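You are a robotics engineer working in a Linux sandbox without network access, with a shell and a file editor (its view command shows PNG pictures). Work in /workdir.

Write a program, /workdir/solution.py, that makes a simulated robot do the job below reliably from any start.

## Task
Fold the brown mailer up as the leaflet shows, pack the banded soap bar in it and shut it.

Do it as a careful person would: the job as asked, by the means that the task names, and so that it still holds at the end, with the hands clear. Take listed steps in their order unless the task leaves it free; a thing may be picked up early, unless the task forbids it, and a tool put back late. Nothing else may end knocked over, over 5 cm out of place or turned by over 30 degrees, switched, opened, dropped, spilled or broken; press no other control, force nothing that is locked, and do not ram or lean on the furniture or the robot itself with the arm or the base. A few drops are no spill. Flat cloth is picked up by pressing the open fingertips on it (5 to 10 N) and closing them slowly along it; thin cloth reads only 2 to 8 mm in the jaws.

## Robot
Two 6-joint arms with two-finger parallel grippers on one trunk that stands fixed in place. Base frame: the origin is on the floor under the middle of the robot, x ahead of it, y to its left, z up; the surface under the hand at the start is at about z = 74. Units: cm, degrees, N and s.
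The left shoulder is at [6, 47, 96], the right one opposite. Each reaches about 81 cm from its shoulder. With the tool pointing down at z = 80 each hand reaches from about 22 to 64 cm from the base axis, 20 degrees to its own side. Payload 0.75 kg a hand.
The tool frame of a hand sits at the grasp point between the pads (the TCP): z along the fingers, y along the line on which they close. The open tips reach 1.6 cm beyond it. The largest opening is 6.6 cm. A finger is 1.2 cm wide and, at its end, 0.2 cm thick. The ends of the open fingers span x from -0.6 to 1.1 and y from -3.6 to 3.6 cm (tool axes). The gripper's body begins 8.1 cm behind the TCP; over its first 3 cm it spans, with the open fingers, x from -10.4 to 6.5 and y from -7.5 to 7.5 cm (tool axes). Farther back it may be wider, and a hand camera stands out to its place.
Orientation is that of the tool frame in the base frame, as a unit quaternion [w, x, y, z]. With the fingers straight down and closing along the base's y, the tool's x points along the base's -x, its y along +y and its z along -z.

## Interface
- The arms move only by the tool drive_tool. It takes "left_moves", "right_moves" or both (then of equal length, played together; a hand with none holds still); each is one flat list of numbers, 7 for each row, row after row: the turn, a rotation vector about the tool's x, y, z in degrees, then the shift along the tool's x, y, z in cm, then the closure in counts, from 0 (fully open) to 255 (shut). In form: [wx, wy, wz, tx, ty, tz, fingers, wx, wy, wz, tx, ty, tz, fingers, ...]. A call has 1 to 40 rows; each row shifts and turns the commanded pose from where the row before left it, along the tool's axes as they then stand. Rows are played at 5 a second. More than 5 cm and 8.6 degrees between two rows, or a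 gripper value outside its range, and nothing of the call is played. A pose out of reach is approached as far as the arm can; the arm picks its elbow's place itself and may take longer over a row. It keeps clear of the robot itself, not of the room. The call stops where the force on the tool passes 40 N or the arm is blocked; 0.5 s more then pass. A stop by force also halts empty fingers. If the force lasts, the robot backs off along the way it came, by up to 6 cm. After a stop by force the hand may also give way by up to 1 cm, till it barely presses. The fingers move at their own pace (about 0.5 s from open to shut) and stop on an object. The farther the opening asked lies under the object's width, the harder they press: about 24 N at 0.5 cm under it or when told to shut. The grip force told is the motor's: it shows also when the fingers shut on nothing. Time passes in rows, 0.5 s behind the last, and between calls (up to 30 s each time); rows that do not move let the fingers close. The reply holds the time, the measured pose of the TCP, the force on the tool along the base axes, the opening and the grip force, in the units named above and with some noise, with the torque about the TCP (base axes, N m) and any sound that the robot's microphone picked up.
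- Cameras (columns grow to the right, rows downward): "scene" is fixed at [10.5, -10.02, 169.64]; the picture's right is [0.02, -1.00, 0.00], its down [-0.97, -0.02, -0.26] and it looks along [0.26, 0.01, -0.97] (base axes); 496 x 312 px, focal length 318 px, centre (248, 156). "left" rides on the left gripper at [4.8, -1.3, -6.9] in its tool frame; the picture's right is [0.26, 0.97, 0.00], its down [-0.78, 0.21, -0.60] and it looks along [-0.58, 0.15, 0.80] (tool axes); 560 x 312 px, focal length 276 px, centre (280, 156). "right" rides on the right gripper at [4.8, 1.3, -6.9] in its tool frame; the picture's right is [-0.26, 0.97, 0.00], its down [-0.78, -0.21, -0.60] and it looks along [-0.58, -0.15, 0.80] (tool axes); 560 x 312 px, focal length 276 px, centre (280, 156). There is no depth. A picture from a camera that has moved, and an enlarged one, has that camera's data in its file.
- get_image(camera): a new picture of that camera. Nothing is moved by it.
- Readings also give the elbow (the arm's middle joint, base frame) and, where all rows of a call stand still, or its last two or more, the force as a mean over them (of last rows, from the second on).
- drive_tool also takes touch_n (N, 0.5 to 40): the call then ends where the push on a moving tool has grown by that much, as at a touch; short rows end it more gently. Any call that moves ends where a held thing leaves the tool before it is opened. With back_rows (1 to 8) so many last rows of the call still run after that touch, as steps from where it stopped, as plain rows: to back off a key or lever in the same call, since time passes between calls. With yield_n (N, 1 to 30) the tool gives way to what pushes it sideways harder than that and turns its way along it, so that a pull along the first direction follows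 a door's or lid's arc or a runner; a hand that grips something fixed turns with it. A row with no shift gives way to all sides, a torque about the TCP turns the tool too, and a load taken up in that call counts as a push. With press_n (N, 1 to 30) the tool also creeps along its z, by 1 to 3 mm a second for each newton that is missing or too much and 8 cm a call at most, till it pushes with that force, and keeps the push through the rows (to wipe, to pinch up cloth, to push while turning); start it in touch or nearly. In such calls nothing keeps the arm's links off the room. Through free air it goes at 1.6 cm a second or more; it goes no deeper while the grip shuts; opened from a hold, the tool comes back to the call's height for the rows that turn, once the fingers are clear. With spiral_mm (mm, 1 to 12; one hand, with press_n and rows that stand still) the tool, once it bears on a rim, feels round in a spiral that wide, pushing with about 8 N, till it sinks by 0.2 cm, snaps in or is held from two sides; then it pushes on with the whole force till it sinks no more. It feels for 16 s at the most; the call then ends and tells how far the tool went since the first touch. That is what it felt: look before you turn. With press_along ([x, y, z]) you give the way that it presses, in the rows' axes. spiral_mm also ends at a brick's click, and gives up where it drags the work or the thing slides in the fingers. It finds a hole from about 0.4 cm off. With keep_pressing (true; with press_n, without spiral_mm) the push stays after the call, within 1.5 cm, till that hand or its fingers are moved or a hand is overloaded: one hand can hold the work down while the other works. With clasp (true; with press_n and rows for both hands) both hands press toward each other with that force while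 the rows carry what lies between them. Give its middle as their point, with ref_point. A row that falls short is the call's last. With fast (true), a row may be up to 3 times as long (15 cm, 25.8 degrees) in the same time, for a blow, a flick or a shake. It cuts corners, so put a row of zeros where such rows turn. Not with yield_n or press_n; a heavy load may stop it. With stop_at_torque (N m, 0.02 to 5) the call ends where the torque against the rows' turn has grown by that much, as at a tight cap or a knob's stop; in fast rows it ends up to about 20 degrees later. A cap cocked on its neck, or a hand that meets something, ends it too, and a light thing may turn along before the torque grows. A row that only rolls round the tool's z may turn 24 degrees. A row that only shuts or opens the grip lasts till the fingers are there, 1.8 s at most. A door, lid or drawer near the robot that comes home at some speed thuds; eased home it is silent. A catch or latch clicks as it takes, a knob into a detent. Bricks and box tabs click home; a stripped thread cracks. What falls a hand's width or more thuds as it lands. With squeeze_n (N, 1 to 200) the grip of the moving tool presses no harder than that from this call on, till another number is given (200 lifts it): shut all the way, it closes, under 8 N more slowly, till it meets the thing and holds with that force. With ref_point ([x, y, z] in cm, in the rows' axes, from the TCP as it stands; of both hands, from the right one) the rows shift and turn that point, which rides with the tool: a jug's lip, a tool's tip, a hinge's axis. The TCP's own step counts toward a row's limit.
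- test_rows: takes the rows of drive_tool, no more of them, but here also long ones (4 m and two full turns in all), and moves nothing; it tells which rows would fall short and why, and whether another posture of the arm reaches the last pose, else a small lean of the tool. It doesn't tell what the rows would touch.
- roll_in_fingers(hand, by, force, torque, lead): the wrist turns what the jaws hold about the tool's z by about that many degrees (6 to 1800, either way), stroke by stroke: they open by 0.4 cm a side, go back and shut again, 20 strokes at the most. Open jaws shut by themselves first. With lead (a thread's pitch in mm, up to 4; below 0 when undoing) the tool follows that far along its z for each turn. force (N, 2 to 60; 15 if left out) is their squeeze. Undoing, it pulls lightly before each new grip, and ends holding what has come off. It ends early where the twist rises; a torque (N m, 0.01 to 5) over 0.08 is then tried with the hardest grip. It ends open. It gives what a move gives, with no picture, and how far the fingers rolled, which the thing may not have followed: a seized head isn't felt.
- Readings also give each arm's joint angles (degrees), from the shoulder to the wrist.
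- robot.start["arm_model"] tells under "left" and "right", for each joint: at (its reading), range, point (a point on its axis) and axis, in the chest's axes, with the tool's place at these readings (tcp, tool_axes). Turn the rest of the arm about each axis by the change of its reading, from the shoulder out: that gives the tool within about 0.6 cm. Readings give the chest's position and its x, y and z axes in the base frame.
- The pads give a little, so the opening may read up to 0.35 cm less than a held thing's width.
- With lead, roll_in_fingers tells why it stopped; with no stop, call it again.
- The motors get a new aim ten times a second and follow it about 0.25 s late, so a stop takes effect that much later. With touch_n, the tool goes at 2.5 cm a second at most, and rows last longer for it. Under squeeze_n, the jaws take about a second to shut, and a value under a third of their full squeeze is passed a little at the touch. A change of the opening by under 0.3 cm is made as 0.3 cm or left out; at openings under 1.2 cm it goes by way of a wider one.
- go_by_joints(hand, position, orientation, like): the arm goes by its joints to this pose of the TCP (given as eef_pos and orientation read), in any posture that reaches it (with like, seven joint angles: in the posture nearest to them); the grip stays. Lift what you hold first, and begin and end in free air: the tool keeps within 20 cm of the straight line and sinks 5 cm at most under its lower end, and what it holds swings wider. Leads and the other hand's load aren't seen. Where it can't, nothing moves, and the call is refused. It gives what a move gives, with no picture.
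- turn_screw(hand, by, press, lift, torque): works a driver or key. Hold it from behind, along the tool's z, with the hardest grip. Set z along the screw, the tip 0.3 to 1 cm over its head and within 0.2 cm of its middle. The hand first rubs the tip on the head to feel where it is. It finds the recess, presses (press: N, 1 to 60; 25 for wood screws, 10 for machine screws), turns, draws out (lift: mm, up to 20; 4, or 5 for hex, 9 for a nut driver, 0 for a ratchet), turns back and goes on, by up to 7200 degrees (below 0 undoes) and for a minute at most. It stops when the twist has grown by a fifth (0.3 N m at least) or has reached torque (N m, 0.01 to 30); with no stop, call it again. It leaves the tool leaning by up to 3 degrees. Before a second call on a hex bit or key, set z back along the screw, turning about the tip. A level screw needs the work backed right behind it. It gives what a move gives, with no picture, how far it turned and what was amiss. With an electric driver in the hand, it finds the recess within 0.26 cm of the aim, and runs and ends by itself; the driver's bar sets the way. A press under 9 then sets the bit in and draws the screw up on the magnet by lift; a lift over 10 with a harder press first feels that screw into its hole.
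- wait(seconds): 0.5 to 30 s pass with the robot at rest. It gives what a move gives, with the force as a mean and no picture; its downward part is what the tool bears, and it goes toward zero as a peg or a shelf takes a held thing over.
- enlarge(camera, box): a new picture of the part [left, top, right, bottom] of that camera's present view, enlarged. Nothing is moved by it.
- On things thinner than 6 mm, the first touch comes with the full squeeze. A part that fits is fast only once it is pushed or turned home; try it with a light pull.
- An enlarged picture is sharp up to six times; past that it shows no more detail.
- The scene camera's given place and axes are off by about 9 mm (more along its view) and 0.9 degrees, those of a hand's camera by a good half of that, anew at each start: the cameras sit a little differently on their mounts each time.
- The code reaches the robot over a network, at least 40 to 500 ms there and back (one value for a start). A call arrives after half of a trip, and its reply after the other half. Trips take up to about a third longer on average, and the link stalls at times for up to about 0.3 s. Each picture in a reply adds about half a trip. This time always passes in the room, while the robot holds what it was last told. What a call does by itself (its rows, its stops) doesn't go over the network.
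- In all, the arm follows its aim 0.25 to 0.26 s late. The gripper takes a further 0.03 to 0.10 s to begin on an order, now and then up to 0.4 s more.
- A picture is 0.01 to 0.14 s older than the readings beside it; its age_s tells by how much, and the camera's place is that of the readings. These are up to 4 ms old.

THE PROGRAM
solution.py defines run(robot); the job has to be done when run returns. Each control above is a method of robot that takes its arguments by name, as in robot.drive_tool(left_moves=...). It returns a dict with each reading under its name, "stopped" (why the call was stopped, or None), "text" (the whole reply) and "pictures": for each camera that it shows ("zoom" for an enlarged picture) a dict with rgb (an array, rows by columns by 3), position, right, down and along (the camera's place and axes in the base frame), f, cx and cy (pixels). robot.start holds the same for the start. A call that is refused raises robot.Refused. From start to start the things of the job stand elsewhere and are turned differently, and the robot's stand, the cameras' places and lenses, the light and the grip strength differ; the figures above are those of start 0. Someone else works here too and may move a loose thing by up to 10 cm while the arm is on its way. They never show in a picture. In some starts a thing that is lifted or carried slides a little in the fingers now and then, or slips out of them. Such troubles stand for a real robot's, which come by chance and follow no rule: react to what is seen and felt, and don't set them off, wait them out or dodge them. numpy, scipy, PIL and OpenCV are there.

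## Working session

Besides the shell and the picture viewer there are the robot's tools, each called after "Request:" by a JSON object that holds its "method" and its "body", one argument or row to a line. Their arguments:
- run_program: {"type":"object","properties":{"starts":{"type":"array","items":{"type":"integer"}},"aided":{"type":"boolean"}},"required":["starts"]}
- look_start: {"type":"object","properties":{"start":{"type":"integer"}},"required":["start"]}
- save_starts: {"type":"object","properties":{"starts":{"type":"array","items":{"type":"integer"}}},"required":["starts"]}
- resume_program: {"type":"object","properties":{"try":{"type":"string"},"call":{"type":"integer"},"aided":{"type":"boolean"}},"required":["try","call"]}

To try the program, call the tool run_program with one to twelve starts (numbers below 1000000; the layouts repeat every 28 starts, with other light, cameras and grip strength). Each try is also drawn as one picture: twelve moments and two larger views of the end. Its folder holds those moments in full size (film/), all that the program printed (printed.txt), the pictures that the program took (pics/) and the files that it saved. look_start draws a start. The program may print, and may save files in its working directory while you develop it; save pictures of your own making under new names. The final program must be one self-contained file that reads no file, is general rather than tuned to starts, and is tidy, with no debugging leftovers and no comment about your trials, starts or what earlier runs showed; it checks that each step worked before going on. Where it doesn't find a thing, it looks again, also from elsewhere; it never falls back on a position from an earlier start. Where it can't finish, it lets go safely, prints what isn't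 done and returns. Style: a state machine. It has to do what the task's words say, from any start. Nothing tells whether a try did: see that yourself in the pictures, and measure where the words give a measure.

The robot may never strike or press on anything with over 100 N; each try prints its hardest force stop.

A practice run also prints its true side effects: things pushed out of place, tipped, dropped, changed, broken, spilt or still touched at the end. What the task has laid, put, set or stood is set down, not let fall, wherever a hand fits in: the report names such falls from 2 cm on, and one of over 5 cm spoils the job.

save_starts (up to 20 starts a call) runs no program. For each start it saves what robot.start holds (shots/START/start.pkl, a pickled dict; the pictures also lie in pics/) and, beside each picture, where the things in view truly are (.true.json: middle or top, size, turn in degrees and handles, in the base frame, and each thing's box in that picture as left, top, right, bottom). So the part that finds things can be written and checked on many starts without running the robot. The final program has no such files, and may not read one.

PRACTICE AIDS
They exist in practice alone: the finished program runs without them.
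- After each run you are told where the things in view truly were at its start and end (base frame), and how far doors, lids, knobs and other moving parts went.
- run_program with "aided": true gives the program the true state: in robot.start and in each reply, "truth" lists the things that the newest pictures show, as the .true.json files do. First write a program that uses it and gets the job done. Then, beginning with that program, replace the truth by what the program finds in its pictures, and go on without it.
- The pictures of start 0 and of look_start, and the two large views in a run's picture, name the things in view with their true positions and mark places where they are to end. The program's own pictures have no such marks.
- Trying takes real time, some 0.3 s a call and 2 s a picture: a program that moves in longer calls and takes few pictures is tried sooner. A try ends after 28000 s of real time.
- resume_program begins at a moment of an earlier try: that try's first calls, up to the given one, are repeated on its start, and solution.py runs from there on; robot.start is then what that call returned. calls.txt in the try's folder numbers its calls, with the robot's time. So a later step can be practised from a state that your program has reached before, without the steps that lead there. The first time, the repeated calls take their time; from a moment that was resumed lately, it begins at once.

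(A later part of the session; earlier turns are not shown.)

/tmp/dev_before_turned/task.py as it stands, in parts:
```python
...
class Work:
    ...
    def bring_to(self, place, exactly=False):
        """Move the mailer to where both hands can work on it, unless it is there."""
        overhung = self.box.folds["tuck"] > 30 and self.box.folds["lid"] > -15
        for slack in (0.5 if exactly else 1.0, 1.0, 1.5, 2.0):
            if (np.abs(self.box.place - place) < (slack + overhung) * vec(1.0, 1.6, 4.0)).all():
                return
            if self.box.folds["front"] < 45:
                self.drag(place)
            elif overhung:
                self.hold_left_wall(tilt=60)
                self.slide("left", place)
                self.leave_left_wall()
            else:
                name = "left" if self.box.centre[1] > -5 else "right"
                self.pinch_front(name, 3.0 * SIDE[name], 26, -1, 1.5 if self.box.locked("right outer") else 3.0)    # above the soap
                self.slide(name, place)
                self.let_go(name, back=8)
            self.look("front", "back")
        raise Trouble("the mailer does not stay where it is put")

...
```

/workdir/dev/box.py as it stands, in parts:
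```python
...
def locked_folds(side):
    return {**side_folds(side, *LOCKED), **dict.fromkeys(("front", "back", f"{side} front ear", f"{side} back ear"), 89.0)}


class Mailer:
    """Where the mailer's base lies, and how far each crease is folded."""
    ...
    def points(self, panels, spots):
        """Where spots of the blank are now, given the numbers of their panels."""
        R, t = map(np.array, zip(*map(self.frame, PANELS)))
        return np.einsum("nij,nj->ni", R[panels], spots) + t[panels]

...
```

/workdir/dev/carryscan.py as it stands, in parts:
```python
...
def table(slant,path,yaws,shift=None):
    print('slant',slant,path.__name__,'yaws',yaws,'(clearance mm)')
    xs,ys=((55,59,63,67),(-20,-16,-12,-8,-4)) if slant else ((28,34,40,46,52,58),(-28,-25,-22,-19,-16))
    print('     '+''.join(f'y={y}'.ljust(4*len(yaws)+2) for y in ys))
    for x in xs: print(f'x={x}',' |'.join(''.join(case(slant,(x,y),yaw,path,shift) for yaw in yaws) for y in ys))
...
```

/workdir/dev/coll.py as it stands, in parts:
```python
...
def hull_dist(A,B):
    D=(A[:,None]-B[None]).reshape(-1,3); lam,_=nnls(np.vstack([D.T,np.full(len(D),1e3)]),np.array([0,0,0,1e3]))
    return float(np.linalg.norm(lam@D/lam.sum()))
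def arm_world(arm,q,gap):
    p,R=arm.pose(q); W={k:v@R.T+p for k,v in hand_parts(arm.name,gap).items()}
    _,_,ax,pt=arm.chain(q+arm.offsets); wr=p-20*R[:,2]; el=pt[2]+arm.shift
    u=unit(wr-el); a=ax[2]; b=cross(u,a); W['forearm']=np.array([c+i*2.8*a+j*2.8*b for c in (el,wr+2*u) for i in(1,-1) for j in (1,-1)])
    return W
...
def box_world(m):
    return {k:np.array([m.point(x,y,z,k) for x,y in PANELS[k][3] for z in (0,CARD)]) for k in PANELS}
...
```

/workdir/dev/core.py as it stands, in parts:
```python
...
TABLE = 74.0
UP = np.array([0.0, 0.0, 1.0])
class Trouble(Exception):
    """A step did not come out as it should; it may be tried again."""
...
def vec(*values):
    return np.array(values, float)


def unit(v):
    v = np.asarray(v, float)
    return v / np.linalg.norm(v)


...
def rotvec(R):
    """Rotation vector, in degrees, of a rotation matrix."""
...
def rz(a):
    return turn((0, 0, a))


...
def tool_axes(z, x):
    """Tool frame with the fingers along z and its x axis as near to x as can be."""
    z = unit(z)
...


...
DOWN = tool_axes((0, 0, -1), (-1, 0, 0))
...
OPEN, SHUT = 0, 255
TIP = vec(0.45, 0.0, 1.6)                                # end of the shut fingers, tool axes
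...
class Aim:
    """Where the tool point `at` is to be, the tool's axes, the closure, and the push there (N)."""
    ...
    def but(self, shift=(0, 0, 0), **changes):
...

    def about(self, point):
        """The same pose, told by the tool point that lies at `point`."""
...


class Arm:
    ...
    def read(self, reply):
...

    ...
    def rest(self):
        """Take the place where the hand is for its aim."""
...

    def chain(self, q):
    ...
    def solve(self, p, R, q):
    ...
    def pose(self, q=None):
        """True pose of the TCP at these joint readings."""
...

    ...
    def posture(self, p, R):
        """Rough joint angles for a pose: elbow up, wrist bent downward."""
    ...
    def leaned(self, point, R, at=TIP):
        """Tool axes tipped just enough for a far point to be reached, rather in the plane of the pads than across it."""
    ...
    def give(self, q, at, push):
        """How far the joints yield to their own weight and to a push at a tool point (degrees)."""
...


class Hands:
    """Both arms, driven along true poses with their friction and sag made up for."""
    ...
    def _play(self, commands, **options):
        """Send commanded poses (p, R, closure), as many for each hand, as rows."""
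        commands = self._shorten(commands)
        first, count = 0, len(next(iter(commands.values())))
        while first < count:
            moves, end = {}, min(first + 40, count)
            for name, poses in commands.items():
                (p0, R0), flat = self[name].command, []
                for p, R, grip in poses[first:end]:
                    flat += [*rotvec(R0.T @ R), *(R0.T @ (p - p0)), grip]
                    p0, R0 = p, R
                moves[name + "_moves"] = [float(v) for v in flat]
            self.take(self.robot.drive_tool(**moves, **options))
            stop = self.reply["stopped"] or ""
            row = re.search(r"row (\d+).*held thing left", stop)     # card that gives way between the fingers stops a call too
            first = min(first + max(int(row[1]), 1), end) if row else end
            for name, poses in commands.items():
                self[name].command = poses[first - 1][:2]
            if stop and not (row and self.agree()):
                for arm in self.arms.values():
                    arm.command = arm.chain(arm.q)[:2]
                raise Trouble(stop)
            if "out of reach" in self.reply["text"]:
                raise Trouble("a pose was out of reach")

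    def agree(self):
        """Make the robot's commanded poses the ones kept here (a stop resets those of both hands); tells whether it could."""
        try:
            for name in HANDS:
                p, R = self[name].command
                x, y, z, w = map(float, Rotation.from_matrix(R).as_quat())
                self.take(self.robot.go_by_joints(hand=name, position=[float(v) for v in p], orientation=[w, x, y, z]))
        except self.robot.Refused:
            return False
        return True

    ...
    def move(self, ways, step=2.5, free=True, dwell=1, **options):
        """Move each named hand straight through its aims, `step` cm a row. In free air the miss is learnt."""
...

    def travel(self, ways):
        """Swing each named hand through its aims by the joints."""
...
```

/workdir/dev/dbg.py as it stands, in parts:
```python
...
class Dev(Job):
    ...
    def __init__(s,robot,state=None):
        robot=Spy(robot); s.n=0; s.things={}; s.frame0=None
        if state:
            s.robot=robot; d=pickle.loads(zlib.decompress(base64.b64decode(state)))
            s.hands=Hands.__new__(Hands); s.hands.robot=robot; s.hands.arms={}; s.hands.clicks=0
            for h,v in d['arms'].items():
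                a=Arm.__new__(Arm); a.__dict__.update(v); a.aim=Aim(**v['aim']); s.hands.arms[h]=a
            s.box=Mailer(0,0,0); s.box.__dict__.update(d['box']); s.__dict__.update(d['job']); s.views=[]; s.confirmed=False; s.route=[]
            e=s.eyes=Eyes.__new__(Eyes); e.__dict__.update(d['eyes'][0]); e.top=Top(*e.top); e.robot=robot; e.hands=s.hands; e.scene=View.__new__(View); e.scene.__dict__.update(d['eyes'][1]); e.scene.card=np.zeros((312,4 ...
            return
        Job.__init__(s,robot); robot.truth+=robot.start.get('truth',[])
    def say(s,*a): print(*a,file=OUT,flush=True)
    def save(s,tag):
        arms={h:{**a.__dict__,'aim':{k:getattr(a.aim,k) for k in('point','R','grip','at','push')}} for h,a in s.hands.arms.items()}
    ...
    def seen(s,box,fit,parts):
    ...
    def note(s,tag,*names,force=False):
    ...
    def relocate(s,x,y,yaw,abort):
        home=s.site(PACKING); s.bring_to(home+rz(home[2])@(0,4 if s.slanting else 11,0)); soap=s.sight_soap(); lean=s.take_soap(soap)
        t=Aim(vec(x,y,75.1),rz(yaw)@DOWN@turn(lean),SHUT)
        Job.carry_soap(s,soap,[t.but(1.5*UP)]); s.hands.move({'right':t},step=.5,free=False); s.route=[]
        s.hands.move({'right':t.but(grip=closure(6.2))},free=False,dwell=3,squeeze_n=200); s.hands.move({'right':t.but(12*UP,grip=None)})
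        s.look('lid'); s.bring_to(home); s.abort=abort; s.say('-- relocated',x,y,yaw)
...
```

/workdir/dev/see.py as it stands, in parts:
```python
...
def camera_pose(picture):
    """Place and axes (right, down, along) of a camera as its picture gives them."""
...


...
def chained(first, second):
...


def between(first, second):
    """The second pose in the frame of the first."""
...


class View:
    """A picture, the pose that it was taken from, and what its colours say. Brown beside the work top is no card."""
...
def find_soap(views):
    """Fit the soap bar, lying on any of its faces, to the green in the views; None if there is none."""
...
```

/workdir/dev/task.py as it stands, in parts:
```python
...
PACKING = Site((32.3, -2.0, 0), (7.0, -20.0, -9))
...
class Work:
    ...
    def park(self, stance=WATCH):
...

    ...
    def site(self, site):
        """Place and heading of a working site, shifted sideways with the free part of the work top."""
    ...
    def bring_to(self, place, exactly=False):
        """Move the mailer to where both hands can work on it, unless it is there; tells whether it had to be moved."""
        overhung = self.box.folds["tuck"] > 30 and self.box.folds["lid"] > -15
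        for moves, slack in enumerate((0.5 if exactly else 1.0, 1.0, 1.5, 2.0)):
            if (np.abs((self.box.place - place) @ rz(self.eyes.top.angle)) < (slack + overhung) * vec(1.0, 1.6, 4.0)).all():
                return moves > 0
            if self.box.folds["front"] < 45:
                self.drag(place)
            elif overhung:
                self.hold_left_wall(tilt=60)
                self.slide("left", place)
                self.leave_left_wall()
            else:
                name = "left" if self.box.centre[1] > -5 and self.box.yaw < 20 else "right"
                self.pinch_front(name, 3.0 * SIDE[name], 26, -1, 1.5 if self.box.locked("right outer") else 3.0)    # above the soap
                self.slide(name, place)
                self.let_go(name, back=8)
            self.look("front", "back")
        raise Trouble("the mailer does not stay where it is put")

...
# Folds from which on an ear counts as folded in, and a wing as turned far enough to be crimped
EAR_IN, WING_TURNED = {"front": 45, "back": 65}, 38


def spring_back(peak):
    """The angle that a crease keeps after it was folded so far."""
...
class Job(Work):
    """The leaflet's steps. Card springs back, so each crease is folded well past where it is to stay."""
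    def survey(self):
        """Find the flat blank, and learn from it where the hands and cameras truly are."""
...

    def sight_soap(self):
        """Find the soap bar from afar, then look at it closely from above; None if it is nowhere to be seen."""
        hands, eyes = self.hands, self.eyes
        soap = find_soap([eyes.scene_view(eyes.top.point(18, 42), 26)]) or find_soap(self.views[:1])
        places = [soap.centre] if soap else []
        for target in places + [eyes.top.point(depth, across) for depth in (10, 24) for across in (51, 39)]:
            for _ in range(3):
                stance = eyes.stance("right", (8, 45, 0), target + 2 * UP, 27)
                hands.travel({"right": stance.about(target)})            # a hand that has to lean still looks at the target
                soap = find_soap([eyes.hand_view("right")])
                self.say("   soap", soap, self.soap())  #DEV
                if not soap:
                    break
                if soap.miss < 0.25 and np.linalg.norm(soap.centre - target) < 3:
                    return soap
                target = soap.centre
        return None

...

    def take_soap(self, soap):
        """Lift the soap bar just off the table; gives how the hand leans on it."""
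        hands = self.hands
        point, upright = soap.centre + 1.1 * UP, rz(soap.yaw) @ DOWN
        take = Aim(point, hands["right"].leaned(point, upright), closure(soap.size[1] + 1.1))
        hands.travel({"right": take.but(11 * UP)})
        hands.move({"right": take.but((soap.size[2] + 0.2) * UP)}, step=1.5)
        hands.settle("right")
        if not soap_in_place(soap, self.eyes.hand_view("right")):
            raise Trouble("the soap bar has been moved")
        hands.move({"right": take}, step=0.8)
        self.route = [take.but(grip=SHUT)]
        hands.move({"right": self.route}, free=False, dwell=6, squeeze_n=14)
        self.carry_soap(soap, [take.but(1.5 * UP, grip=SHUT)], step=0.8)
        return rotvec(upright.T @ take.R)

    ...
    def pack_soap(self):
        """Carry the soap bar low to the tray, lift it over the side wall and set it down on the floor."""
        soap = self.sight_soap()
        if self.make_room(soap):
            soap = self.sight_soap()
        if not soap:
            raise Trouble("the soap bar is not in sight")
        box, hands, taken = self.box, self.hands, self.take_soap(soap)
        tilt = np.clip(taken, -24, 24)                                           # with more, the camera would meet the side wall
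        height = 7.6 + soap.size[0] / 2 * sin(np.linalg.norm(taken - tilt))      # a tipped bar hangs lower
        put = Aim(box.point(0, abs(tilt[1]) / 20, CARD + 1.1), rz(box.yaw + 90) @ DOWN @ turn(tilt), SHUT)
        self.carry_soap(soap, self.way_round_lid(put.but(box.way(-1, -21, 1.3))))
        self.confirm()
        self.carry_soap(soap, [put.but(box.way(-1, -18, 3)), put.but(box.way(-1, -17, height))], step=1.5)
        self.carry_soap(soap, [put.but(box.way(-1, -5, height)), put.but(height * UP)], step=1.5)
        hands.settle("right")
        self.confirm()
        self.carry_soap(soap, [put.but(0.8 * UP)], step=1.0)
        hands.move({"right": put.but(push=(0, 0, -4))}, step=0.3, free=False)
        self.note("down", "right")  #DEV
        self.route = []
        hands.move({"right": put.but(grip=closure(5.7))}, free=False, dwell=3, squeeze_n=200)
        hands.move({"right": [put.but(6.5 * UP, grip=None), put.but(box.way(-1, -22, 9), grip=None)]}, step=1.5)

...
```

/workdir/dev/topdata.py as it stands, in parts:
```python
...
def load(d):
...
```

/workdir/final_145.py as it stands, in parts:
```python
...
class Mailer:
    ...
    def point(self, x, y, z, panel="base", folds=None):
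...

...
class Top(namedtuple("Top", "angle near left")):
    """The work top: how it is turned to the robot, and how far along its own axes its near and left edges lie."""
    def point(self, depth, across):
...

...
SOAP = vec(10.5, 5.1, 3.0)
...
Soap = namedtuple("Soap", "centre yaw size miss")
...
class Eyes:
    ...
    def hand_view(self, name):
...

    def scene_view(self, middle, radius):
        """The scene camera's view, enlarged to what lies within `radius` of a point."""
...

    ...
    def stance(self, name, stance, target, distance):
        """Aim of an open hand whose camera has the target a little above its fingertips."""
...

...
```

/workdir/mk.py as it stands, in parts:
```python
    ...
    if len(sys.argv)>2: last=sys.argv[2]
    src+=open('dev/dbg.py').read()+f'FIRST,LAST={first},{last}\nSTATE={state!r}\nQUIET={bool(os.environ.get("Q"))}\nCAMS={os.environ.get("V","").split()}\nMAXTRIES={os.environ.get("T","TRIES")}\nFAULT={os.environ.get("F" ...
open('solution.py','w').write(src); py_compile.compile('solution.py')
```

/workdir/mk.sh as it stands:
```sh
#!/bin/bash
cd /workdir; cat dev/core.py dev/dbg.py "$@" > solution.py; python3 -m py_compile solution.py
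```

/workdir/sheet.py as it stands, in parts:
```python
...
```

View /tmp/s.png

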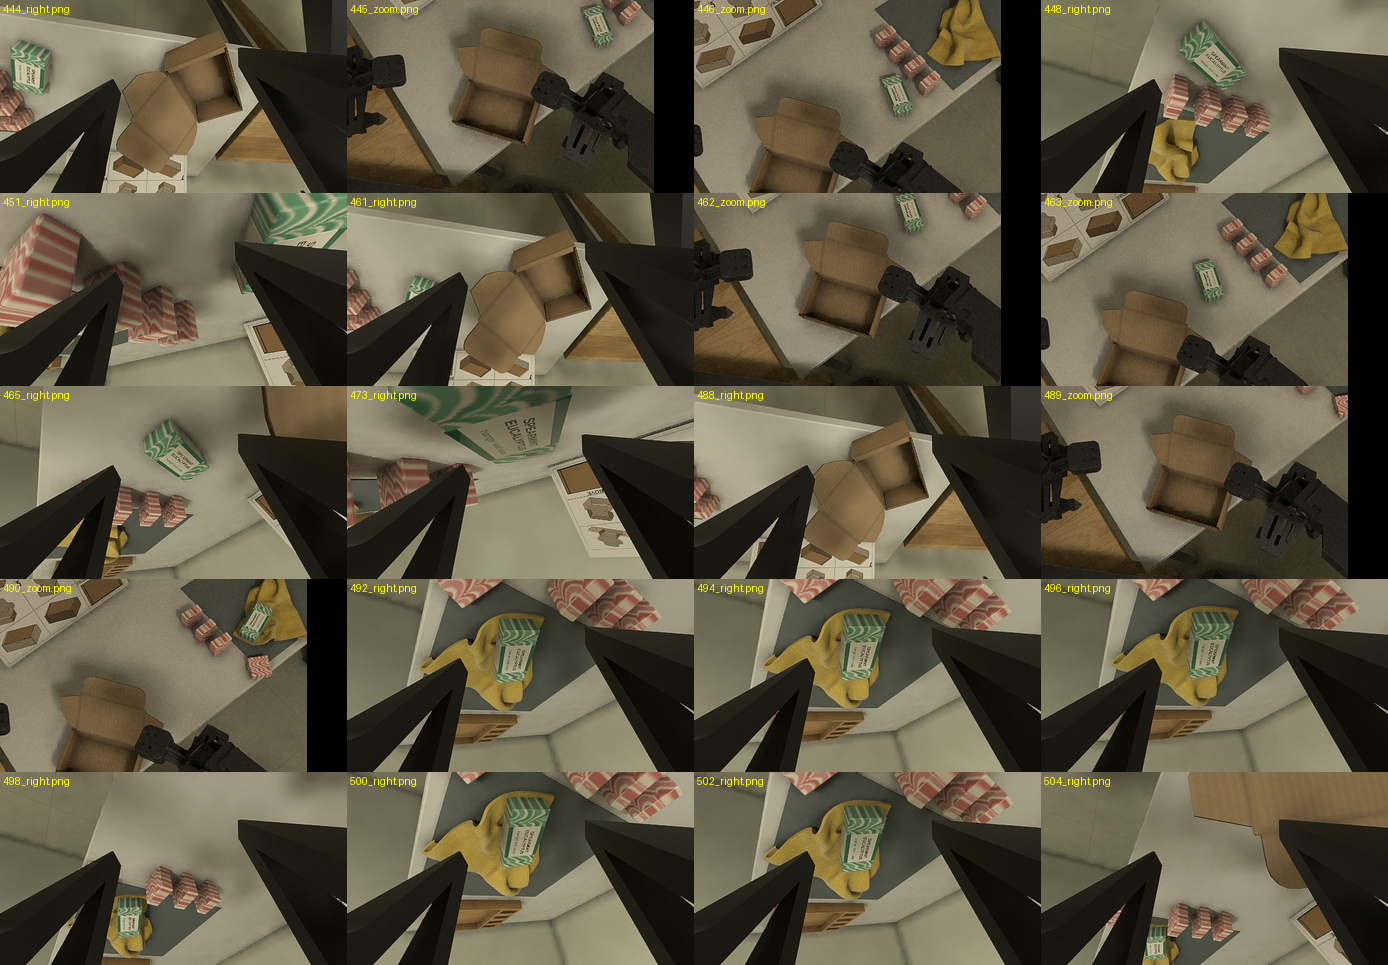

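```bash
cd /workdir && cat dev/carryscan.py; cat runs/145_start435/pics/473_right.json | head -c 900; echo; ls runs/145_start435 runs/145_start435/film; head -c 600 runs/145_start435/calls.txt
```

```text
import sys,pickle
exec(''.join(open(f'/workdir/dev/{f}.py').read() for f in('core','box','see','task','coll')))
np.set_printoptions(precision=1,suppress=True,linewidth=200)
class Rob:
    start=pickle.load(open('/workdir/shots/5/start.pkl','rb'))
job=Job(Rob()); H=job.hands; A=H['right']
FOLDS={**locked_folds('left'),**locked_folds('right'),'lid':-43}
def clear(q,box,gap=5.1):
    W=arm_world(A,q,gap); best=(4.0,'')
    for k,P in W.items():
        for n,C in BW.items():
            if (P.min(0)-C.max(0)).max()>best[0] or (C.min(0)-P.max(0)).max()>best[0]: continue
            best=min(best,(hull_dist(P,C),k[0]))
    return best
def case(slant,xy,yaw,path,shift=None):
    global BW
    job.eyes.top=Top(45,24.5,-2) if slant else Top(0,19.5,23.5); A.stretch=56.3 if slant else 58.3
    place=job.site(PACKING)
    if shift: place=shift(place,vec(*xy,74))
    box=Mailer(*place,FOLDS); BW={k:v for k,v in box_world(box).items() if k in('lid','tuck','right wing','right outer','back')}
    point,upright=vec(*xy,75.1),rz(yaw)@DOWN
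    take=Aim(point,A.leaned(point,upright),SHUT)
    full=rotvec(upright.T@take.R); tilt=np.clip(full,-24,24)
    put=Aim(box.point(0,abs(tilt[1])/20,CARD+1.1),rz(box.yaw+90)@DOWN@turn(tilt),SHUT)
    beside=put.but(box.way(-1,-21,1.3))
    try: A.goal=A.readings_for(take.but(11*UP))
    except Trouble: return ' T  '
    A.aim=take.but(11*UP); lifted=take.but(1.5*UP)
    try:
        rows,_=H._trace({'right':[take,lifted,*path(box,lifted,beside)]},2.5); n=len(rows['right'])
        rows,_=H._trace({'right':[take,lifted,*path(box,lifted,beside),put.but(box.way(-1,-18,3)),put.but(box.way(-1,-17,7.6)),put.but(7.6*UP),put]},2.5)
    except Trouble as e: return ' X  '
    q=np.array([r[0] for r in rows['right']])
    c=min(clear(v,box) for v in q[:n])
    flag='5' if q[:,4].min()<12 else '4' if abs(q[:,3]).max()>165 else '6' if abs(q[:,5]).max()>165 else 'L' if not np.allclose(A.pose(q[-1])[1],put.R,atol=.06) else ' '
    return f'{min(c[0],3.9)*10:2.0f}{c[1] or " "}{flag}'
def old(box,lifted,beside):
    across=beside.point-lifted.point
    return [lifted.but(across*min(8/np.linalg.norm(across),1)),beside]
def straight(box,lifted,beside): return [lifted.but(point=beside.point),beside]
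def table(slant,path,yaws,shift=None):
    print('slant',slant,path.__name__,'yaws',yaws,'(clearance mm)')
    xs,ys=((55,59,63,67),(-20,-16,-12,-8,-4)) if slant else ((28,34,40,46,52,58),(-28,-25,-22,-19,-16))
    print('     '+''.join(f'y={y}'.ljust(4*len(yaws)+2) for y in ys))
    for x in xs: print(f'x={x}',' |'.join(''.join(case(slant,(x,y),yaw,path,shift) for yaw in yaws) for y in ys))
if __name__=='__main__':
    for p in(old,straight):
        table(0,p,(-5,15,35)); table(1,p,(25,52))
{"position": [54.85, -6.96, 80.33], "right": [-0.185, 0.9408, 0.2841], "down": [0.1786, -0.252, 0.9511], "along": [0.9664, 0.2267, -0.1214], "f": 276.3, "cx": 280.0, "cy": 156.0, "age_s": 0.02}
runs/145_start435:
calls.txt
film
film.png
pics
printed.txt
solution.py

runs/145_start435/film:
00_0s.png
01_37s.png
02_79s.png
03_120s.png
04_170s.png
05_241s.png
06_304s.png
07_426s.png
08_592s.png
09_734s.png
10_858s.png
11_972s.png
1 2.4 s drive_tool
2 2.5 s enlarge
3 5.8 s drive_tool
4 5.9 s get_image
5 9.0 s drive_tool
6 9.1 s get_image
7 13.4 s drive_tool
8 13.5 s get_image
9 18.5 s drive_tool
10 18.6 s get_image
11 21.0 s drive_tool
12 21.1 s get_image
13 23.0 s drive_tool
14 23.1 s get_image
15 25.4 s drive_tool
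16 25.5 s get_image
17 30.4 s drive_tool
18 30.5 s get_image
19 33.9 s drive_tool
20 34.0 s get_image
21 36.9 s drive_tool
22 37.0 s get_image
23 39.1 s drive_tool
24 39.2 s get_image
25 44.3 s drive_tool
26 44.4 s enlarge
27 48.0 s drive_tool
28 48.1 s get_image
29 51.2 s drive_tool
30 51.3 s get_image
31 5
```

```bash
cd /workdir/runs/145_start435/pics; python3 /workdir/sheet.py /tmp/s.png 4 0.5 507_right.png 509_right.png 511_right.png 513_right.png 524_zoom.png 523_right.png 537_zoom.png 473_right.png; python3 - <<'E'
import json,glob
for f in ['465','473','492','498','500','504','507','509','511','513']:
    d=json.load(open(f+'_right.json')); print(f,d['position'],d['along'])
E
cd /workdir/runs/145_start411/pics; ls *.png | tail -n 75 | head -n 42 | tr '\n' ' '
```

```text
465 [43.96, -4.08, 94.47] [0.7885, -0.1038, -0.6062]
473 [54.85, -6.96, 80.33] [0.9664, 0.2267, -0.1214]
492 [58.43, -24.89, 94.14] [0.8315, -0.0913, -0.548]
498 [46.52, -11.59, 98.93] [0.674, -0.0835, -0.734]
500 [59.55, -26.03, 93.43] [0.8498, -0.111, -0.5152]
504 [38.46, -3.58, 99.08] [0.6541, -0.0932, -0.7506]
507 [59.94, -26.11, 93.43] [0.863, -0.1128, -0.4926]
509 [59.03, -25.15, 93.9] [0.8409, -0.1088, -0.5302]
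511 [47.86, -2.78, 90.16] [0.915, -0.1026, -0.3904]
513 [39.09, 4.7, 89.18] [0.9218, -0.092, -0.3767]
439_right.png 440_zoom.png 441_zoom.png 443_right.png 447_right.png 453_left.png 454_right.png 455_zoom.png 469_left.png 470_right.png 471_zoom.png 472_zoom.png 474_right.png 476_right.png 482_left.png 483_right.png 484_zoom.png 491_left.png 492_right.png 493_zoom.png 494_zoom.png 496_right.png 498_right.png 501_right.png 506_left.png 507_right.png 508_zoom.png 513_left.png 514_right.png 515_zoom.png 522_left.png 523_right.png 524_zoom.png 528_left.png 529_right.png 530_zoom.png 536_left.png 537_right.png 538_zoom.png 548_left.png 549_right.png 550_zoom.png 
```

View /tmp/s.png

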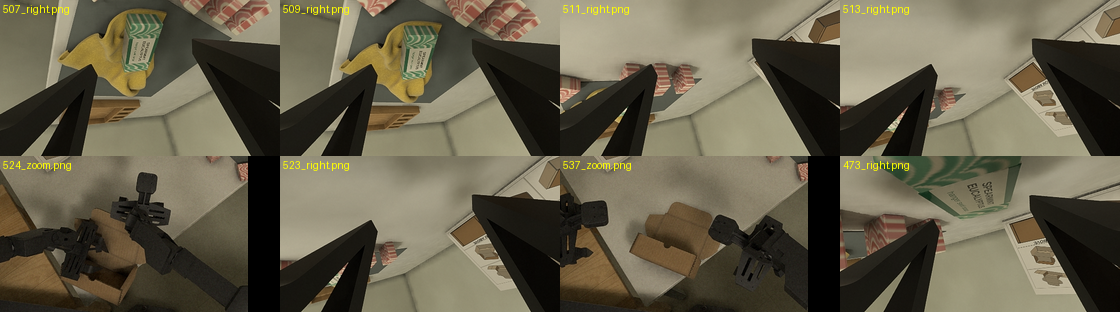

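```bash
cd /workdir/runs/145_start411/pics; python3 /workdir/sheet.py /tmp/s.png 4 0.55 441_zoom.png 443_right.png 447_right.png 454_right.png 455_zoom.png 470_right.png 472_zoom.png 474_right.png 476_right.png 496_right.png 501_right.png 524_zoom.png; grep -n "" ../calls.txt | sed -n '395,445p' | awk '{printf "%s %s %s; ", $1,$2,$4}'
```

```text
395:395 793.0 get_image; 396:396 794.8 drive_tool; 397:397 797.0 drive_tool; 398:398 798.1 drive_tool; 399:399 798.1 get_image; 400:400 800.1 drive_tool; 401:401 802.2 drive_tool; 402:402 803.6 drive_tool; 403:403 808.1 drive_tool; 404:404 808.2 get_image; 405:405 808.3 get_image; 406:406 808.4 enlarge; 407:407 811.2 drive_tool; 408:408 812.0 go_by_joints; 409:409 812.8 go_by_joints; 410:410 813.9 drive_tool; 411:411 815.0 drive_tool; 412:412 816.6 drive_tool; 413:413 819.2 drive_tool; 414:414 820.9 drive_tool; 415:415 823.5 drive_tool; 416:416 825.2 drive_tool; 417:417 826.0 go_by_joints; 418:418 826.7 go_by_joints; 419:419 828.0 drive_tool; 420:420 828.0 get_image; 421:421 828.1 get_image; 422:422 828.2 enlarge; 423:423 829.5 enlarge; 424:424 832.7 drive_tool; 425:425 832.8 get_image; 426:426 834.2 drive_tool; 427:427 834.2 get_image; 428:428 838.5 drive_tool; 429:429 840.6 drive_tool; 430:430 841.8 drive_tool; 431:431 843.0 drive_tool; 432:432 844.2 drive_tool; 433:433 844.2 get_image; 434:434 844.3 get_image; 435:435 844.4 enlarge; 436:436 846.7 drive_tool; 437:437 849.7 drive_tool; 438:438 851.4 drive_tool; 439:439 854.0 drive_tool; 440:440 860.2 drive_tool; 441:441 860.2 get_image; 442:442 860.3 get_image; 443:443 860.4 enlarge; 444:444 861.4 enlarge; 445:445 864.6 drive_tool; 
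```

View /tmp/s.png

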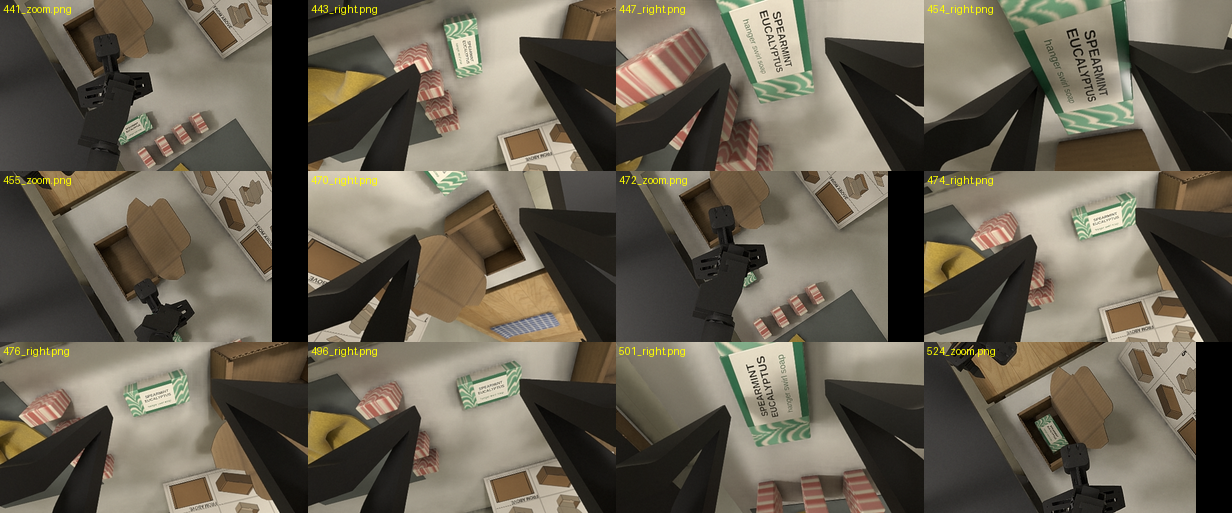

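Request:
{"method": "save_starts", "body": {
  "starts": [435]
}}

```text
shots/435: start.pkl, pics/000_scene.true.json, pics/000_right.true.json, pics/000_left.true.json
```

```bash
cd /workdir && cat > dev/rebuild.py <<'E'
"""rebuild.py RUN_startN  -> the calibration of an unaided try, from its pictures"""
import sys,pickle,json,glob,zlib,base64,copyreg
from PIL import Image
exec(''.join(open(f'/workdir/dev/{f}.py').read() for f in('core','box','see','task')))
np.set_printoptions(precision=2,suppress=True,linewidth=200,legacy='1.25')
copyreg.pickle(Top,lambda t:(tuple,(tuple(t),)))
run_=sys.argv[1]; n=run_.split('start')[1]
files=[f for f in sorted(glob.glob(f'/workdir/runs/{run_}/pics/*.png')) if not f.split('/')[-1].startswith('000')]
def pic(f): return {**json.load(open(f[:-3]+'json')),'rgb':np.array(Image.open(f).convert('RGB'))}
class Rob:
    start=pickle.load(open(f'/workdir/shots/{n}/start.pkl','rb'))
    def get_image(s,camera): f=files.pop(0); assert camera in f,(camera,f); return {'pictures':{camera:pic(f)}}
    def enlarge(s,**k): return s.get_image('zoom')
def _follow(h,rows,last,free,dwell,**o):
    for name,t in rows.items(): a=h[name]; a.aim,a.goal=last[name],t[-1][0]; a.q=a.goal.copy()
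Hands._follow=_follow
class J(Job):
    say=staticmethod(print); anchor=lambda s:0
s=J(Rob()); s.survey()
s.box=Mailer(*s.site(PACKING),{**locked_folds('left'),**locked_folds('right'),'lid':-42})
arms={h:{**a.__dict__,'aim':{k:getattr(a.aim,k) for k in('point','R','grip','at','push')}} for h,a in s.hands.arms.items()}
job={k:v for k,v in s.__dict__.items() if k not in('robot','hands','box','eyes','views')}; job['rebuilt']=True
eyes=({k:v for k,v in s.eyes.__dict__.items() if k not in('robot','hands','scene')},{k:getattr(s.eyes.scene,k) for k in('pose','f','middle')})
open(f'/workdir/runs/{run_}/state_12.txt','w').write("0 "+base64.b64encode(zlib.compress(pickle.dumps(dict(eyes=eyes,arms=arms,box=s.box.__dict__,job=job)))).decode())
for k in sys.argv[2:]:
    p=pic(f'/workdir/runs/{run_}/pics/{k}_right.png'); A=s.hands['right']; pose=chained(camera_pose(p),between(s.eyes.given['right'],(np.zeros(3),np.eye(3))))
    A.q=A.solve(*pose,A.posture(*pose)); soap=find_soap([View(p,chained(A.pose(),s.eyes.mounts['right']),s.eyes.top)]); print(k,A.q,A.pose()[0],A.pose()[1][:,2],soap)
A=s.hands['right']; print(A.points[1],A.shift,A.limits.T)
for c,yaw in (((62.3,-13.3),25),((64.4,-12),52),((63,-3.5),25),((62,-6),25),((66,-10),25),((68,-6),25),((58,-7),25)):
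    p=vec(*c,75.1); up=rz(yaw)@DOWN; print(c,yaw,round(np.linalg.norm((p-A.points[1])[:2]),1),rotvec(up.T@A.leaned(p,up)))
E
sleep 20; python3 dev/rebuild.py 145_start435 448 465 473
```

```text
   survey [41.94  8.88 27.95] [41.94  8.88 27.95] [41.82  8.81 27.96] 11
   survey [41.94  8.88 27.95] [41.94  8.88 27.95] [41.83  8.82 27.96] 11
   calibrated [43.12  6.69 26.25] [11, 11]
   top Top(angle=45, near=25.0, left=-2.75)
448 [34.21 40.53 54.19  2.26 74.62 37.51] [ 54.04 -14.69  92.7 ] [ 0.16  0.11 -0.98] Soap(centre=array([ 63.14, -14.35,  74.  ]), yaw=25.783042642759924, size=array([10.5,  5.1,  3. ]), miss=0.08059788348351127)
465 [45.82 45.08 54.35 -8.69 62.69 52.87] [51.46 -5.5  89.23] [ 0.34  0.11 -0.93] Soap(centre=array([64.46, -4.89, 74.  ]), yaw=23.607579806583885, size=array([10.5,  5.1,  3. ]), miss=0.07180426209401855)
473 [ 38.96  60.84  54.74 -29.78  19.11  44.15] [63.51 -5.36 79.24] [ 0.68  0.33 -0.65] Soap(centre=array([66.94, -5.46, 74.  ]), yaw=14.089207059823977, size=array([10.5,  5.1,  3. ]), miss=0.6797155767749998)
[  6.01 -47.01  95.98] [ 0.07 -0.    0.  ] [[-175. -104.    2. -175. -105. -175.]
 [ 175.   70.  178.  175.  126.  175.]]
(62.3, -13.3) 25 65.6 [ -0.45 -26.67  -0.  ]
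(64.4, -12) 52 68.1 [  2.4  -36.41   0.05]
(63, -3.5) 25 71.7 [ -1.96 -47.96  -0.08]
(62, -6) 25 69.4 [ -1.37 -39.48  -0.03]
(66, -10) 25 70.5 [ -0.9  -43.03  -0.03]
(68, -6) 25 74.3 [ -1.33 -47.98  -0.05]
(58, -7) 25 65.6 [ -0.98 -27.06  -0.01]
```

```bash
cd /workdir && cat > solution.py <<'E'
def run(robot):
    print(robot.start["text"][:330]); print({k:robot.start[k] for k in("right_eef_pos","right_orientation","right_joint angles","right_finger_gap")})
    for i in range(2):
        r=robot.drive_tool(right_moves=[0,0,0,0,0,-1.0*i,255]*2)
        print(r["text"][:120],{k:r[k] for k in("right_eef_pos","right_orientation","right_joint angles")})
E
```

```text
(no output)
```

Request:
{"method": "resume_program", "body": {
  "try": "145_start435",
  "call": 424
}}

```text
start 435: the program ran to its end; ended at 868 s after 2 calls; force stops 0; side effects: order soap is still touched; picture: runs/147_start435/film.png
truly, at the start (base frame, cm): brown mailer middle [42.1, 7.3, 74.1], turned -63.0 degrees; banded soap bar middle [62.3, -13.3, 75.5], turned 25.0 degrees; brown mailer inside top [42.5, 7.5, 74.3], turned -63.0 degrees; brown mailer left wall top middle [35.5, 20.4, 74.1], turned to -0.0 degrees (shut 90.0, open 0.0); brown mailer left outer wall middle [36.9, 17.7, 74.1], turned to -0.0 degrees (shut 90.0, open 0.0); brown mailer left inner wall middle [34.1, 23.1, 74.1], turned to -0.0 degrees (shut 90.0, open 0.0); brown mailer left front ear middle [30.4, 13.4, 74.1], turned to -0.0 degrees (shut 90.0, open 0.0); brown mailer left back ear middle [44.2, 20.4, 74.1], turned to 0.0 degrees (shut 90.0, open 0.0); brown mailer right front ear middle [40.1, -5.8, 74.1], turned to -0.0 degrees (shut 90.0, open 0.0); brown mailer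 left lid wing middle [51.7, 23.1, 74.1], turned to 0.0 degrees (shut 90.0, open 0.0); brown mailer front wall middle [35.1, 3.8, 74.1], turned to 0.0 degrees (shut 90.0, open 0.0); brown mailer back wall middle [49.2, 10.9, 74.1], turned to -0.0 degrees (shut 90.0, open 0.0); brown mailer right wall top middle [48.8, -5.8, 74.1], turned to -0.0 degrees (shut 90.0, open 0.0); brown mailer right outer wall middle [47.4, -3.0, 74.1], turned to -0.0 degrees (shut 90.0, open 0.0); brown mailer right inner wall middle [50.2, -8.4, 74.1], turned to -0.0 degrees (shut 90.0, open 0.0); brown mailer lid middle [56.1, 14.4, 74.1], turned to -0.0 degrees (shut 90.0, open 0.0)
truly, at the end (base frame, cm): brown mailer middle [36.1, 8.7, 74.1], turned -99.0 degrees; banded soap bar middle [51.7, -9.8, 78.7], turned 36.0 degrees; brown mailer inside top [36.5, 8.6, 74.3], turned -99.0 degrees; brown mailer right lid wing middle [43.2, -2.2, 83.4], turned to 0.2 degrees (shut 90.0, open 0.0); guest soap middle [66.3, -21.4, 76.7], turned -42.0 degrees; brown mailer lid middle [44.6, 7.4, 83.3], turned to -42.0 degrees (shut 90.0, open 0.0); brown mailer right wall top middle [34.8, 0.3, 79.7], turned to 81.3 degrees (shut 90.0, open 0.0); brown mailer tuck flap middle [49.5, 6.7, 88.7], turned to 0.5 degrees (shut 90.0, open 0.0); brown mailer right outer wall middle [34.7, 0.0, 76.9], turned to 89.5 degrees (shut 90.0, open 0.0); brown mailer right inner wall middle [34.8, 0.7, 77.1], turned to 97.9 degrees (shut 90.0, open 0.0); brown mailer left wall top middle [37.3, 17.1, 79.7], turned to 80.4 degrees (shut 90.0, open 0.0); brown mailer back wall middle [41.2, 7.9, 76.9], turned to 89.1 degrees (shut 90.0, open 0.0); guest soap middle [70.6, -17.1, 76.7], turned -47.0 degrees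; brown mailer left lid wing middle [46.1, 17.0, 83.4], turned to 0.0 degrees (shut 90.0, open 0.0); brown mailer left outer wall middle [37.4, 17.5, 76.9], turned to 89.6 degrees (shut 90.0, open 0.0); brown mailer left inner wall middle [37.3, 16.8, 77.1], turned to 98.8 degrees (shut 90.0, open 0.0)
truly, parts that move: brown mailer left wall top turns from 90 (shut) to 0 (open) degrees: -0 at the start, -0 to 97.4 on the way, 80.4 at the end; brown mailer left outer wall turns from 90 (shut) to 0 (open) degrees: -0 at the start, -0 to 90.5 on the way, 89.6 at the end; brown mailer left inner wall turns from 90 (shut) to 0 (open) degrees: -0 at the start, -0 to 111.4 on the way, 98.8 at the end; brown mailer left front ear turns from 90 (shut) to 0 (open) degrees: -0 at the start, -12.7 to 148.9 on the way, 89.4 at the end; brown mailer left back ear turns from 90 (shut) to 0 (open) degrees: 0 at the start, -31.5 to 140.5 on the way, 89.4 at the end; brown mailer right front ear turns from 90 (shut) to 0 (open) degrees: -0 at the start, -12.7 to 151.2 on the way, 89.4 at the end; brown mailer left lid wing turns from 90 (shut) to 0 (open) degrees: 0 at the start, 0 to 0 on the way, 0 at the end; brown mailer front wall turns from 90 (shut) to 0 (open) degrees: 0 at the start, 0 to 140.8 on the way, 89 at the end
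clock: 865.9
left_eef_pos: [32.21, 28.48, 96.67]
left_orientation: [0.028, 0.577, 0.816, -0.033]
left_ft_force: [-1.5, 1.1, 1.2]
left_torque: [0.05, 0.08, 0.01]
left_finger_gap: 6.48
left_gripper_force: 0.1
left_joint angles: [32.8, -6.2, 0.0, 115.4, 4.2, 67.7, -39.2]
left_elbow: [8.29, 45.49, 126.5]
right_eef_pos: [52.5, -10.17
{'right_eef_pos': [52.5, -10.17, 77.83], 'right_orientation': [0.34, -0.26, 0.896, 0.12], 'right_joint angles': [39.2, 42.9, 0.0, 92.4, -43.2, 3.4, 49.0], 'right_finger_gap': 5.04}
clock: 866.9
left_eef_pos: [32.21, 28.48, 96.67]
left_orientation: [0.028, 0.577, 0.816, -0.033]
left_ft_force: [-1.1, 0 {'right_eef_pos': [52.53, -10.26, 77.87], 'right_orientation': [0.34, -0.255, 0.897, 0.122], 'right_joint angles': [39.1, 42.9, 0.0, 92.4, -41.7, 3.4, 48.0]}
clock: 868.0
left_eef_pos: [32.21, 28.48, 96.66]
left_orientation: [0.028, 0.577, 0.816, -0.033]
left_ft_force: [-0.7, 1 {'right_eef_pos': [51.56, -11.01, 79.41], 'right_orientation': [0.339, -0.255, 0.897, 0.123], 'right_joint angles': [39.0, 39.1, 0.0, 96.2, -40.5, 3.3, 46.9]}
```

```bash
cd /workdir && cp final_145.py solution.py && cp dev/task.py old/task_145.py && cp dev/core.py old/core_145.py && python3 - <<'E'
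import re
def sub(path,a,b):
    s=open(path).read(); assert s.count(a)==1,(s.count(a),a); open(path,'w').write(s.replace(a,b))
def span(path,a,b,new):
    s=open(path).read(); i=s.index(a); j=s.index(b,i); open(path,'w').write(s[:i]+new+s[j:])
span('dev/core.py','''            if stop and not (row and self.agree()):''','''    def agree(self):''','''            short = "out of reach" in self.reply["text"]
            if short or stop and not (row and self.agree()):
                for arm in self.arms.values():
                    arm.command = arm.chain(arm.q)[:2]
                if short:
                    self.agree()
                raise Trouble(stop or "a pose was out of reach")

''')
span('dev/task.py','''    def sight_soap(self):''','''    def take_soap(self, soap):''','''    def spot_soap(self):
        """Where the soap bar lies, seen from afar or else from lookouts well above the lid; None if it is nowhere to be seen."""
        eyes = self.eyes

        def views():
            yield eyes.scene_view(eyes.top.point(18, 42), 26)
            yield self.views[0]
            for across in (51, 40):
                self.hands.travel({"right": eyes.stance("right", (8, 45, 0), eyes.top.point(12, across), 38)})
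                yield eyes.hand_view("right")
                yield eyes.scene_view(eyes.top.point(18, 42), 34)
        return next(filter(None, (find_soap([view]) for view in views())), None)

    def make_room(self, soap):
        """Slide the mailer aside if its lid would be in the hand's way at the soap bar, or may be hiding it."""
        place = self.site(PACKING)
        x, y, _ = (soap.centre - (*place[:2], TABLE)) @ rz(place[2]) if soap else np.zeros(3)
        if y > (-22 if x < 27 else -14):
            place += rz(place[2]) @ (0, min(y + 25, 4 if self.slanting else 11), 0)
        self.bring_to(place)

    def draw_nearer(self, soap, pull):
        """Press a fingertip on the soap bar's near end and draw it over the table."""
        end = rz(soap.yaw) @ np.clip(9 * unit(pull) @ rz(soap.yaw), -0.3 * soap.size, 0.3 * soap.size)
        press = Aim(soap.centre + end + soap.size[2] * UP, tool_axes(-UP, pull), SHUT)
        self.hands.travel({"right": press.but(9 * UP)})
        self.hands.move({"right": press.but(UP)}, step=1.5)
        way = [press, press.but(push=-7 * UP), press.but(pull, push=-7 * UP), press.but(pull), press.but(pull + UP)]
        self.hands.move({"right": way}, step=0.6, free=False)
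        self.note("drawn", "right")  #DEV
        self.hands.move({"right": press.but(pull + 10 * UP)})

    def get_at_soap(self):
        """Find the soap bar, make room there and look at it closely; draw it nearer if it lies too far out to be lifted."""
        hands, eyes, soap = self.hands, self.eyes, self.spot_soap()
        for _ in range(6):
            self.make_room(soap)
            if not soap:
                soap = self.spot_soap()
                continue
            target = soap.centre + 2 * UP
            hands.travel({"right": eyes.stance("right", (8, 45, 0), target, 27).about(target)})     # a hand that has to lean still faces it
            expected, soap = soap, find_soap([eyes.hand_view("right")]) or self.spot_soap()
            self.say("   soap", soap, self.soap())  #DEV
            if soap and soap.miss < 0.25 and np.linalg.norm(soap.centre - expected.centre) < 1.5:
                inward = (hands["right"].points[1] - soap.centre) * (1, 1, 0)
                excess = np.linalg.norm(inward) - LIFTING_REACH
                if excess < 0:
                    return soap
                pull = unit(inward) * (excess + 3)
                self.draw_nearer(soap, pull)
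                soap = soap._replace(centre=soap.centre + pull)
        raise Trouble("the soap bar is not seen lying within reach")

''')
span('dev/task.py','''        soap = self.sight_soap()
        if self.make_room(soap):''','''        box, hands, taken''','''        soap = self.get_at_soap()
''')
sub('dev/task.py','''EAR_IN, WING_TURNED = {"front": 45, "back": 65}, 38
''','''EAR_IN, WING_TURNED = {"front": 45, "back": 65}, 38
# How far from the shoulder the soap bar may lie for a leaning hand to lift it
LIFTING_REACH = 69.5
''')
sub('dev/task.py','''unless it is there; tells whether it had to be moved."""''','''unless it is there."""''')
sub('dev/task.py','''        for moves, slack in enumerate((0.5 if exactly else 1.0, 1.0, 1.5, 2.0)):''','''        for slack in (0.5 if exactly else 1.0, 1.0, 1.5, 2.0):''')
sub('dev/task.py','''                return moves > 0
''','''                return
''')
sub('dev/dbg.py','soap=s.sight_soap();','soap=s.get_at_soap();')
sub('dev/dbg.py','''home=s.site(PACKING); s.bring_to(home+rz(home[2])@(0,4 if s.slanting else 11,0)); ''','''home=s.site(PACKING); ''')
sub('dev/dbg.py','''s.scene.card=np.zeros((312,496))
'''.replace('s.scene','e.scene'),'''e.scene.card=np.zeros((312,496))
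            if d['job'].get('rebuilt'):
                for a in s.hands.arms.values(): a.read(robot.start); a.command=a.chain(a.q)[:2]; a.rest(); a.bias=-a.give(a.q,TIP,np.zeros(3))
                s.hands.agree(); s.frame0=(vec(0,0,0),vec(0,0,0))
''')
E
cat > dev/soapplan.py <<'E'
import sys,pickle
exec(''.join(open(f'/workdir/dev/{f}.py').read() for f in('core','box','see','task','coll')))
np.set_printoptions(precision=1,suppress=True,linewidth=200)
class Rob: start=pickle.load(open('/workdir/shots/5/start.pkl','rb'))
FOLDS={**locked_folds('left'),**locked_folds('right'),'lid':-43}
LOG=[]
def _follow(h,rows,last,free,dwell,**o):
    for name,t in rows.items():
        a=h[name]; a.aim,a.goal=last[name],t[-1][0]; a.q=a.goal.copy(); a.gap=5.1
        if name=='right': LOG.extend((r[0],job.box,job.phase) for r in t)
Hands._follow=_follow; Hands.settle=lambda *a:0
def find_soap(v): return job.true if job.visible<=0 else setattr(job,'visible',job.visible-1)
def soap_in_place(*a): return True
class J(Job):
    say=note=soap=lambda *a,**k:0
    def confirm(s,hidden=False): s.phase='z'
    def bring_to(s,place): s.box=Mailer(*place,FOLDS)
    def draw_nearer(s,soap,pull): s.phase='d'; Job.draw_nearer(s,soap,pull); s.true=soap._replace(centre=soap.centre+pull); s.phase='l'
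    def take_soap(s,soap): s.phase='t'; r=Job.take_soap(s,soap); s.phase='c'; return r
job=J(Rob()); A=job.hands['right']; job.eyes.scene_view=job.eyes.hand_view=lambda *a:0; job.views=[0]
def clear(q,box,BW):
    W=arm_world(A,q,5.1); best=3.0
    for k,P in W.items():
        for n,C in BW.items():
            if (P.min(0)-C.max(0)).max()>best or (C.min(0)-P.max(0)).max()>best: continue
            best=min(best,hull_dist(P,C))
    return best
def case(slant,xy,yaw,hidden=0):
    job.eyes.top=Top(45,24.5,-2.75) if slant else Top(0,19.5,23.5); A.stretch=56.3 if slant else 58.3
    job.box=Mailer(*job.site(PACKING),FOLDS); job.true=Soap(vec(*xy,74),yaw,SOAP,0.1); job.visible=hidden; job.phase='p'; job.park(); LOG.clear(); job.phase='l'
    try: job.pack_soap()
    except Trouble: return 'TRB'+job.phase+'   '
    BW={}; best=(3.0,' ')
    for q,box,ph in LOG[::2]:
        if ph=='z': break
        if id(box) not in BW: BW[id(box)]={k:v for k,v in box_world(box).items() if k in('lid','tuck','right wing','right outer','back')}
        best=min(best,(clear(q,box,BW[id(box)]),ph))
    q=np.array([l[0] for l in LOG]); far=max(np.linalg.norm(A.chain(v)[3][4]-A.points[1]) for v in q)
    return f"{best[0]*10:2.0f}{best[1]}{q[:,4].min():3.0f}{'!' if far>58.5 else 'd' if any(l[2]=='d' for l in LOG) else ' '}"
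if __name__=='__main__':
    from multiprocessing import Pool
    for slant,yaw,xs,ys,hid in eval(sys.argv[1]):
        print('slant',slant,'yaw',yaw,'hidden',hid,'(clearance mm, phase, least q5)   y=',ys)
        with Pool(4) as p: r=p.starmap(case,[(slant,(x,y),yaw,hid) for x in xs for y in ys])
        for i,x in enumerate(xs): print(f'x={x}',' | '.join(r[i*len(ys):][:len(ys)]))
E
time python3 dev/soapplan.py "[(1,y,(55,58,61,64,67,70,73),(-17,-14,-11,-8,-5,-2),0) for y in (25,52)]+[(1,25,(62,),(-13,-6),5),(0,15,(30,40,50),(-28,-18),5)]"
```

```text
slant 1 yaw 25 hidden 0 (clearance mm, phase, least q5)   y= (-17, -14, -11, -8, -5, -2)
x=55 22c 39  | 30  36  | 30  35  | 17c 31  |  0t 25  |  0t 20 
x=58 30  37  | 30  34  | 30  29  | 22c 25  |  4c 20  |  0c 13 
x=61 30  27  | 30  23  | 23c 23  | 30c 19  | 13c 13  |  2c 21d
x=64 30  22  | 30  21  | 30  15  | 30  22d | 25c 22d | 13c 21d
x=67 30  18  | 30  12  | 30  21d | 27c 21d | 30  22d | 14d 17d
x=70 30  22d | 30  22d | 30  21d | 30  17d | 22c 16d | TRBd   
x=73 30  22d | 30  18d | 30  17d | TRBd    | TRBd    | TRBd   
slant 1 yaw 52 hidden 0 (clearance mm, phase, least q5)   y= (-17, -14, -11, -8, -5, -2)
x=55 23c 39  | 30  36  | 30  35  | 26c 29  | 15t 23  |  0t 23 
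x=58 30  36  | 30  32  | 30  27  | 30  23  | 21c 22  | 10t 15 
x=61 30  24  | 30  20  | 30  20  | 30  21  | 30  14  | 14d 23d
x=64 30  19  | 30  19  | 30  18  | 30  22d | 30  23d | 16d 23d
x=67 30  18  | 30  16  | 30  19d | 30  20d | 30  22d | 13d 17d
x=70 30  18d | 30  19d | 30  19d | 30  18d | 30  16d | TRBd   
x=73 30  18d | 30  19d | 30  16d | 30  17d | TRBd    | TRBd   
slant 1 yaw 25 hidden 5 (clearance mm, phase, least q5)   y= (-13, -6)
x=62 30  22  | 23c 12 
slant 0 yaw 15 hidden 5 (clearance mm, phase, least q5)   y= (-28, -18)
x=30 30c 31  | 29c 39 
x=40 30c 39  | 30c 46 
x=50 29c 39  | 30c 46 
real	0m5.367s
user	0m9.526s
sys	0m0.175s
```

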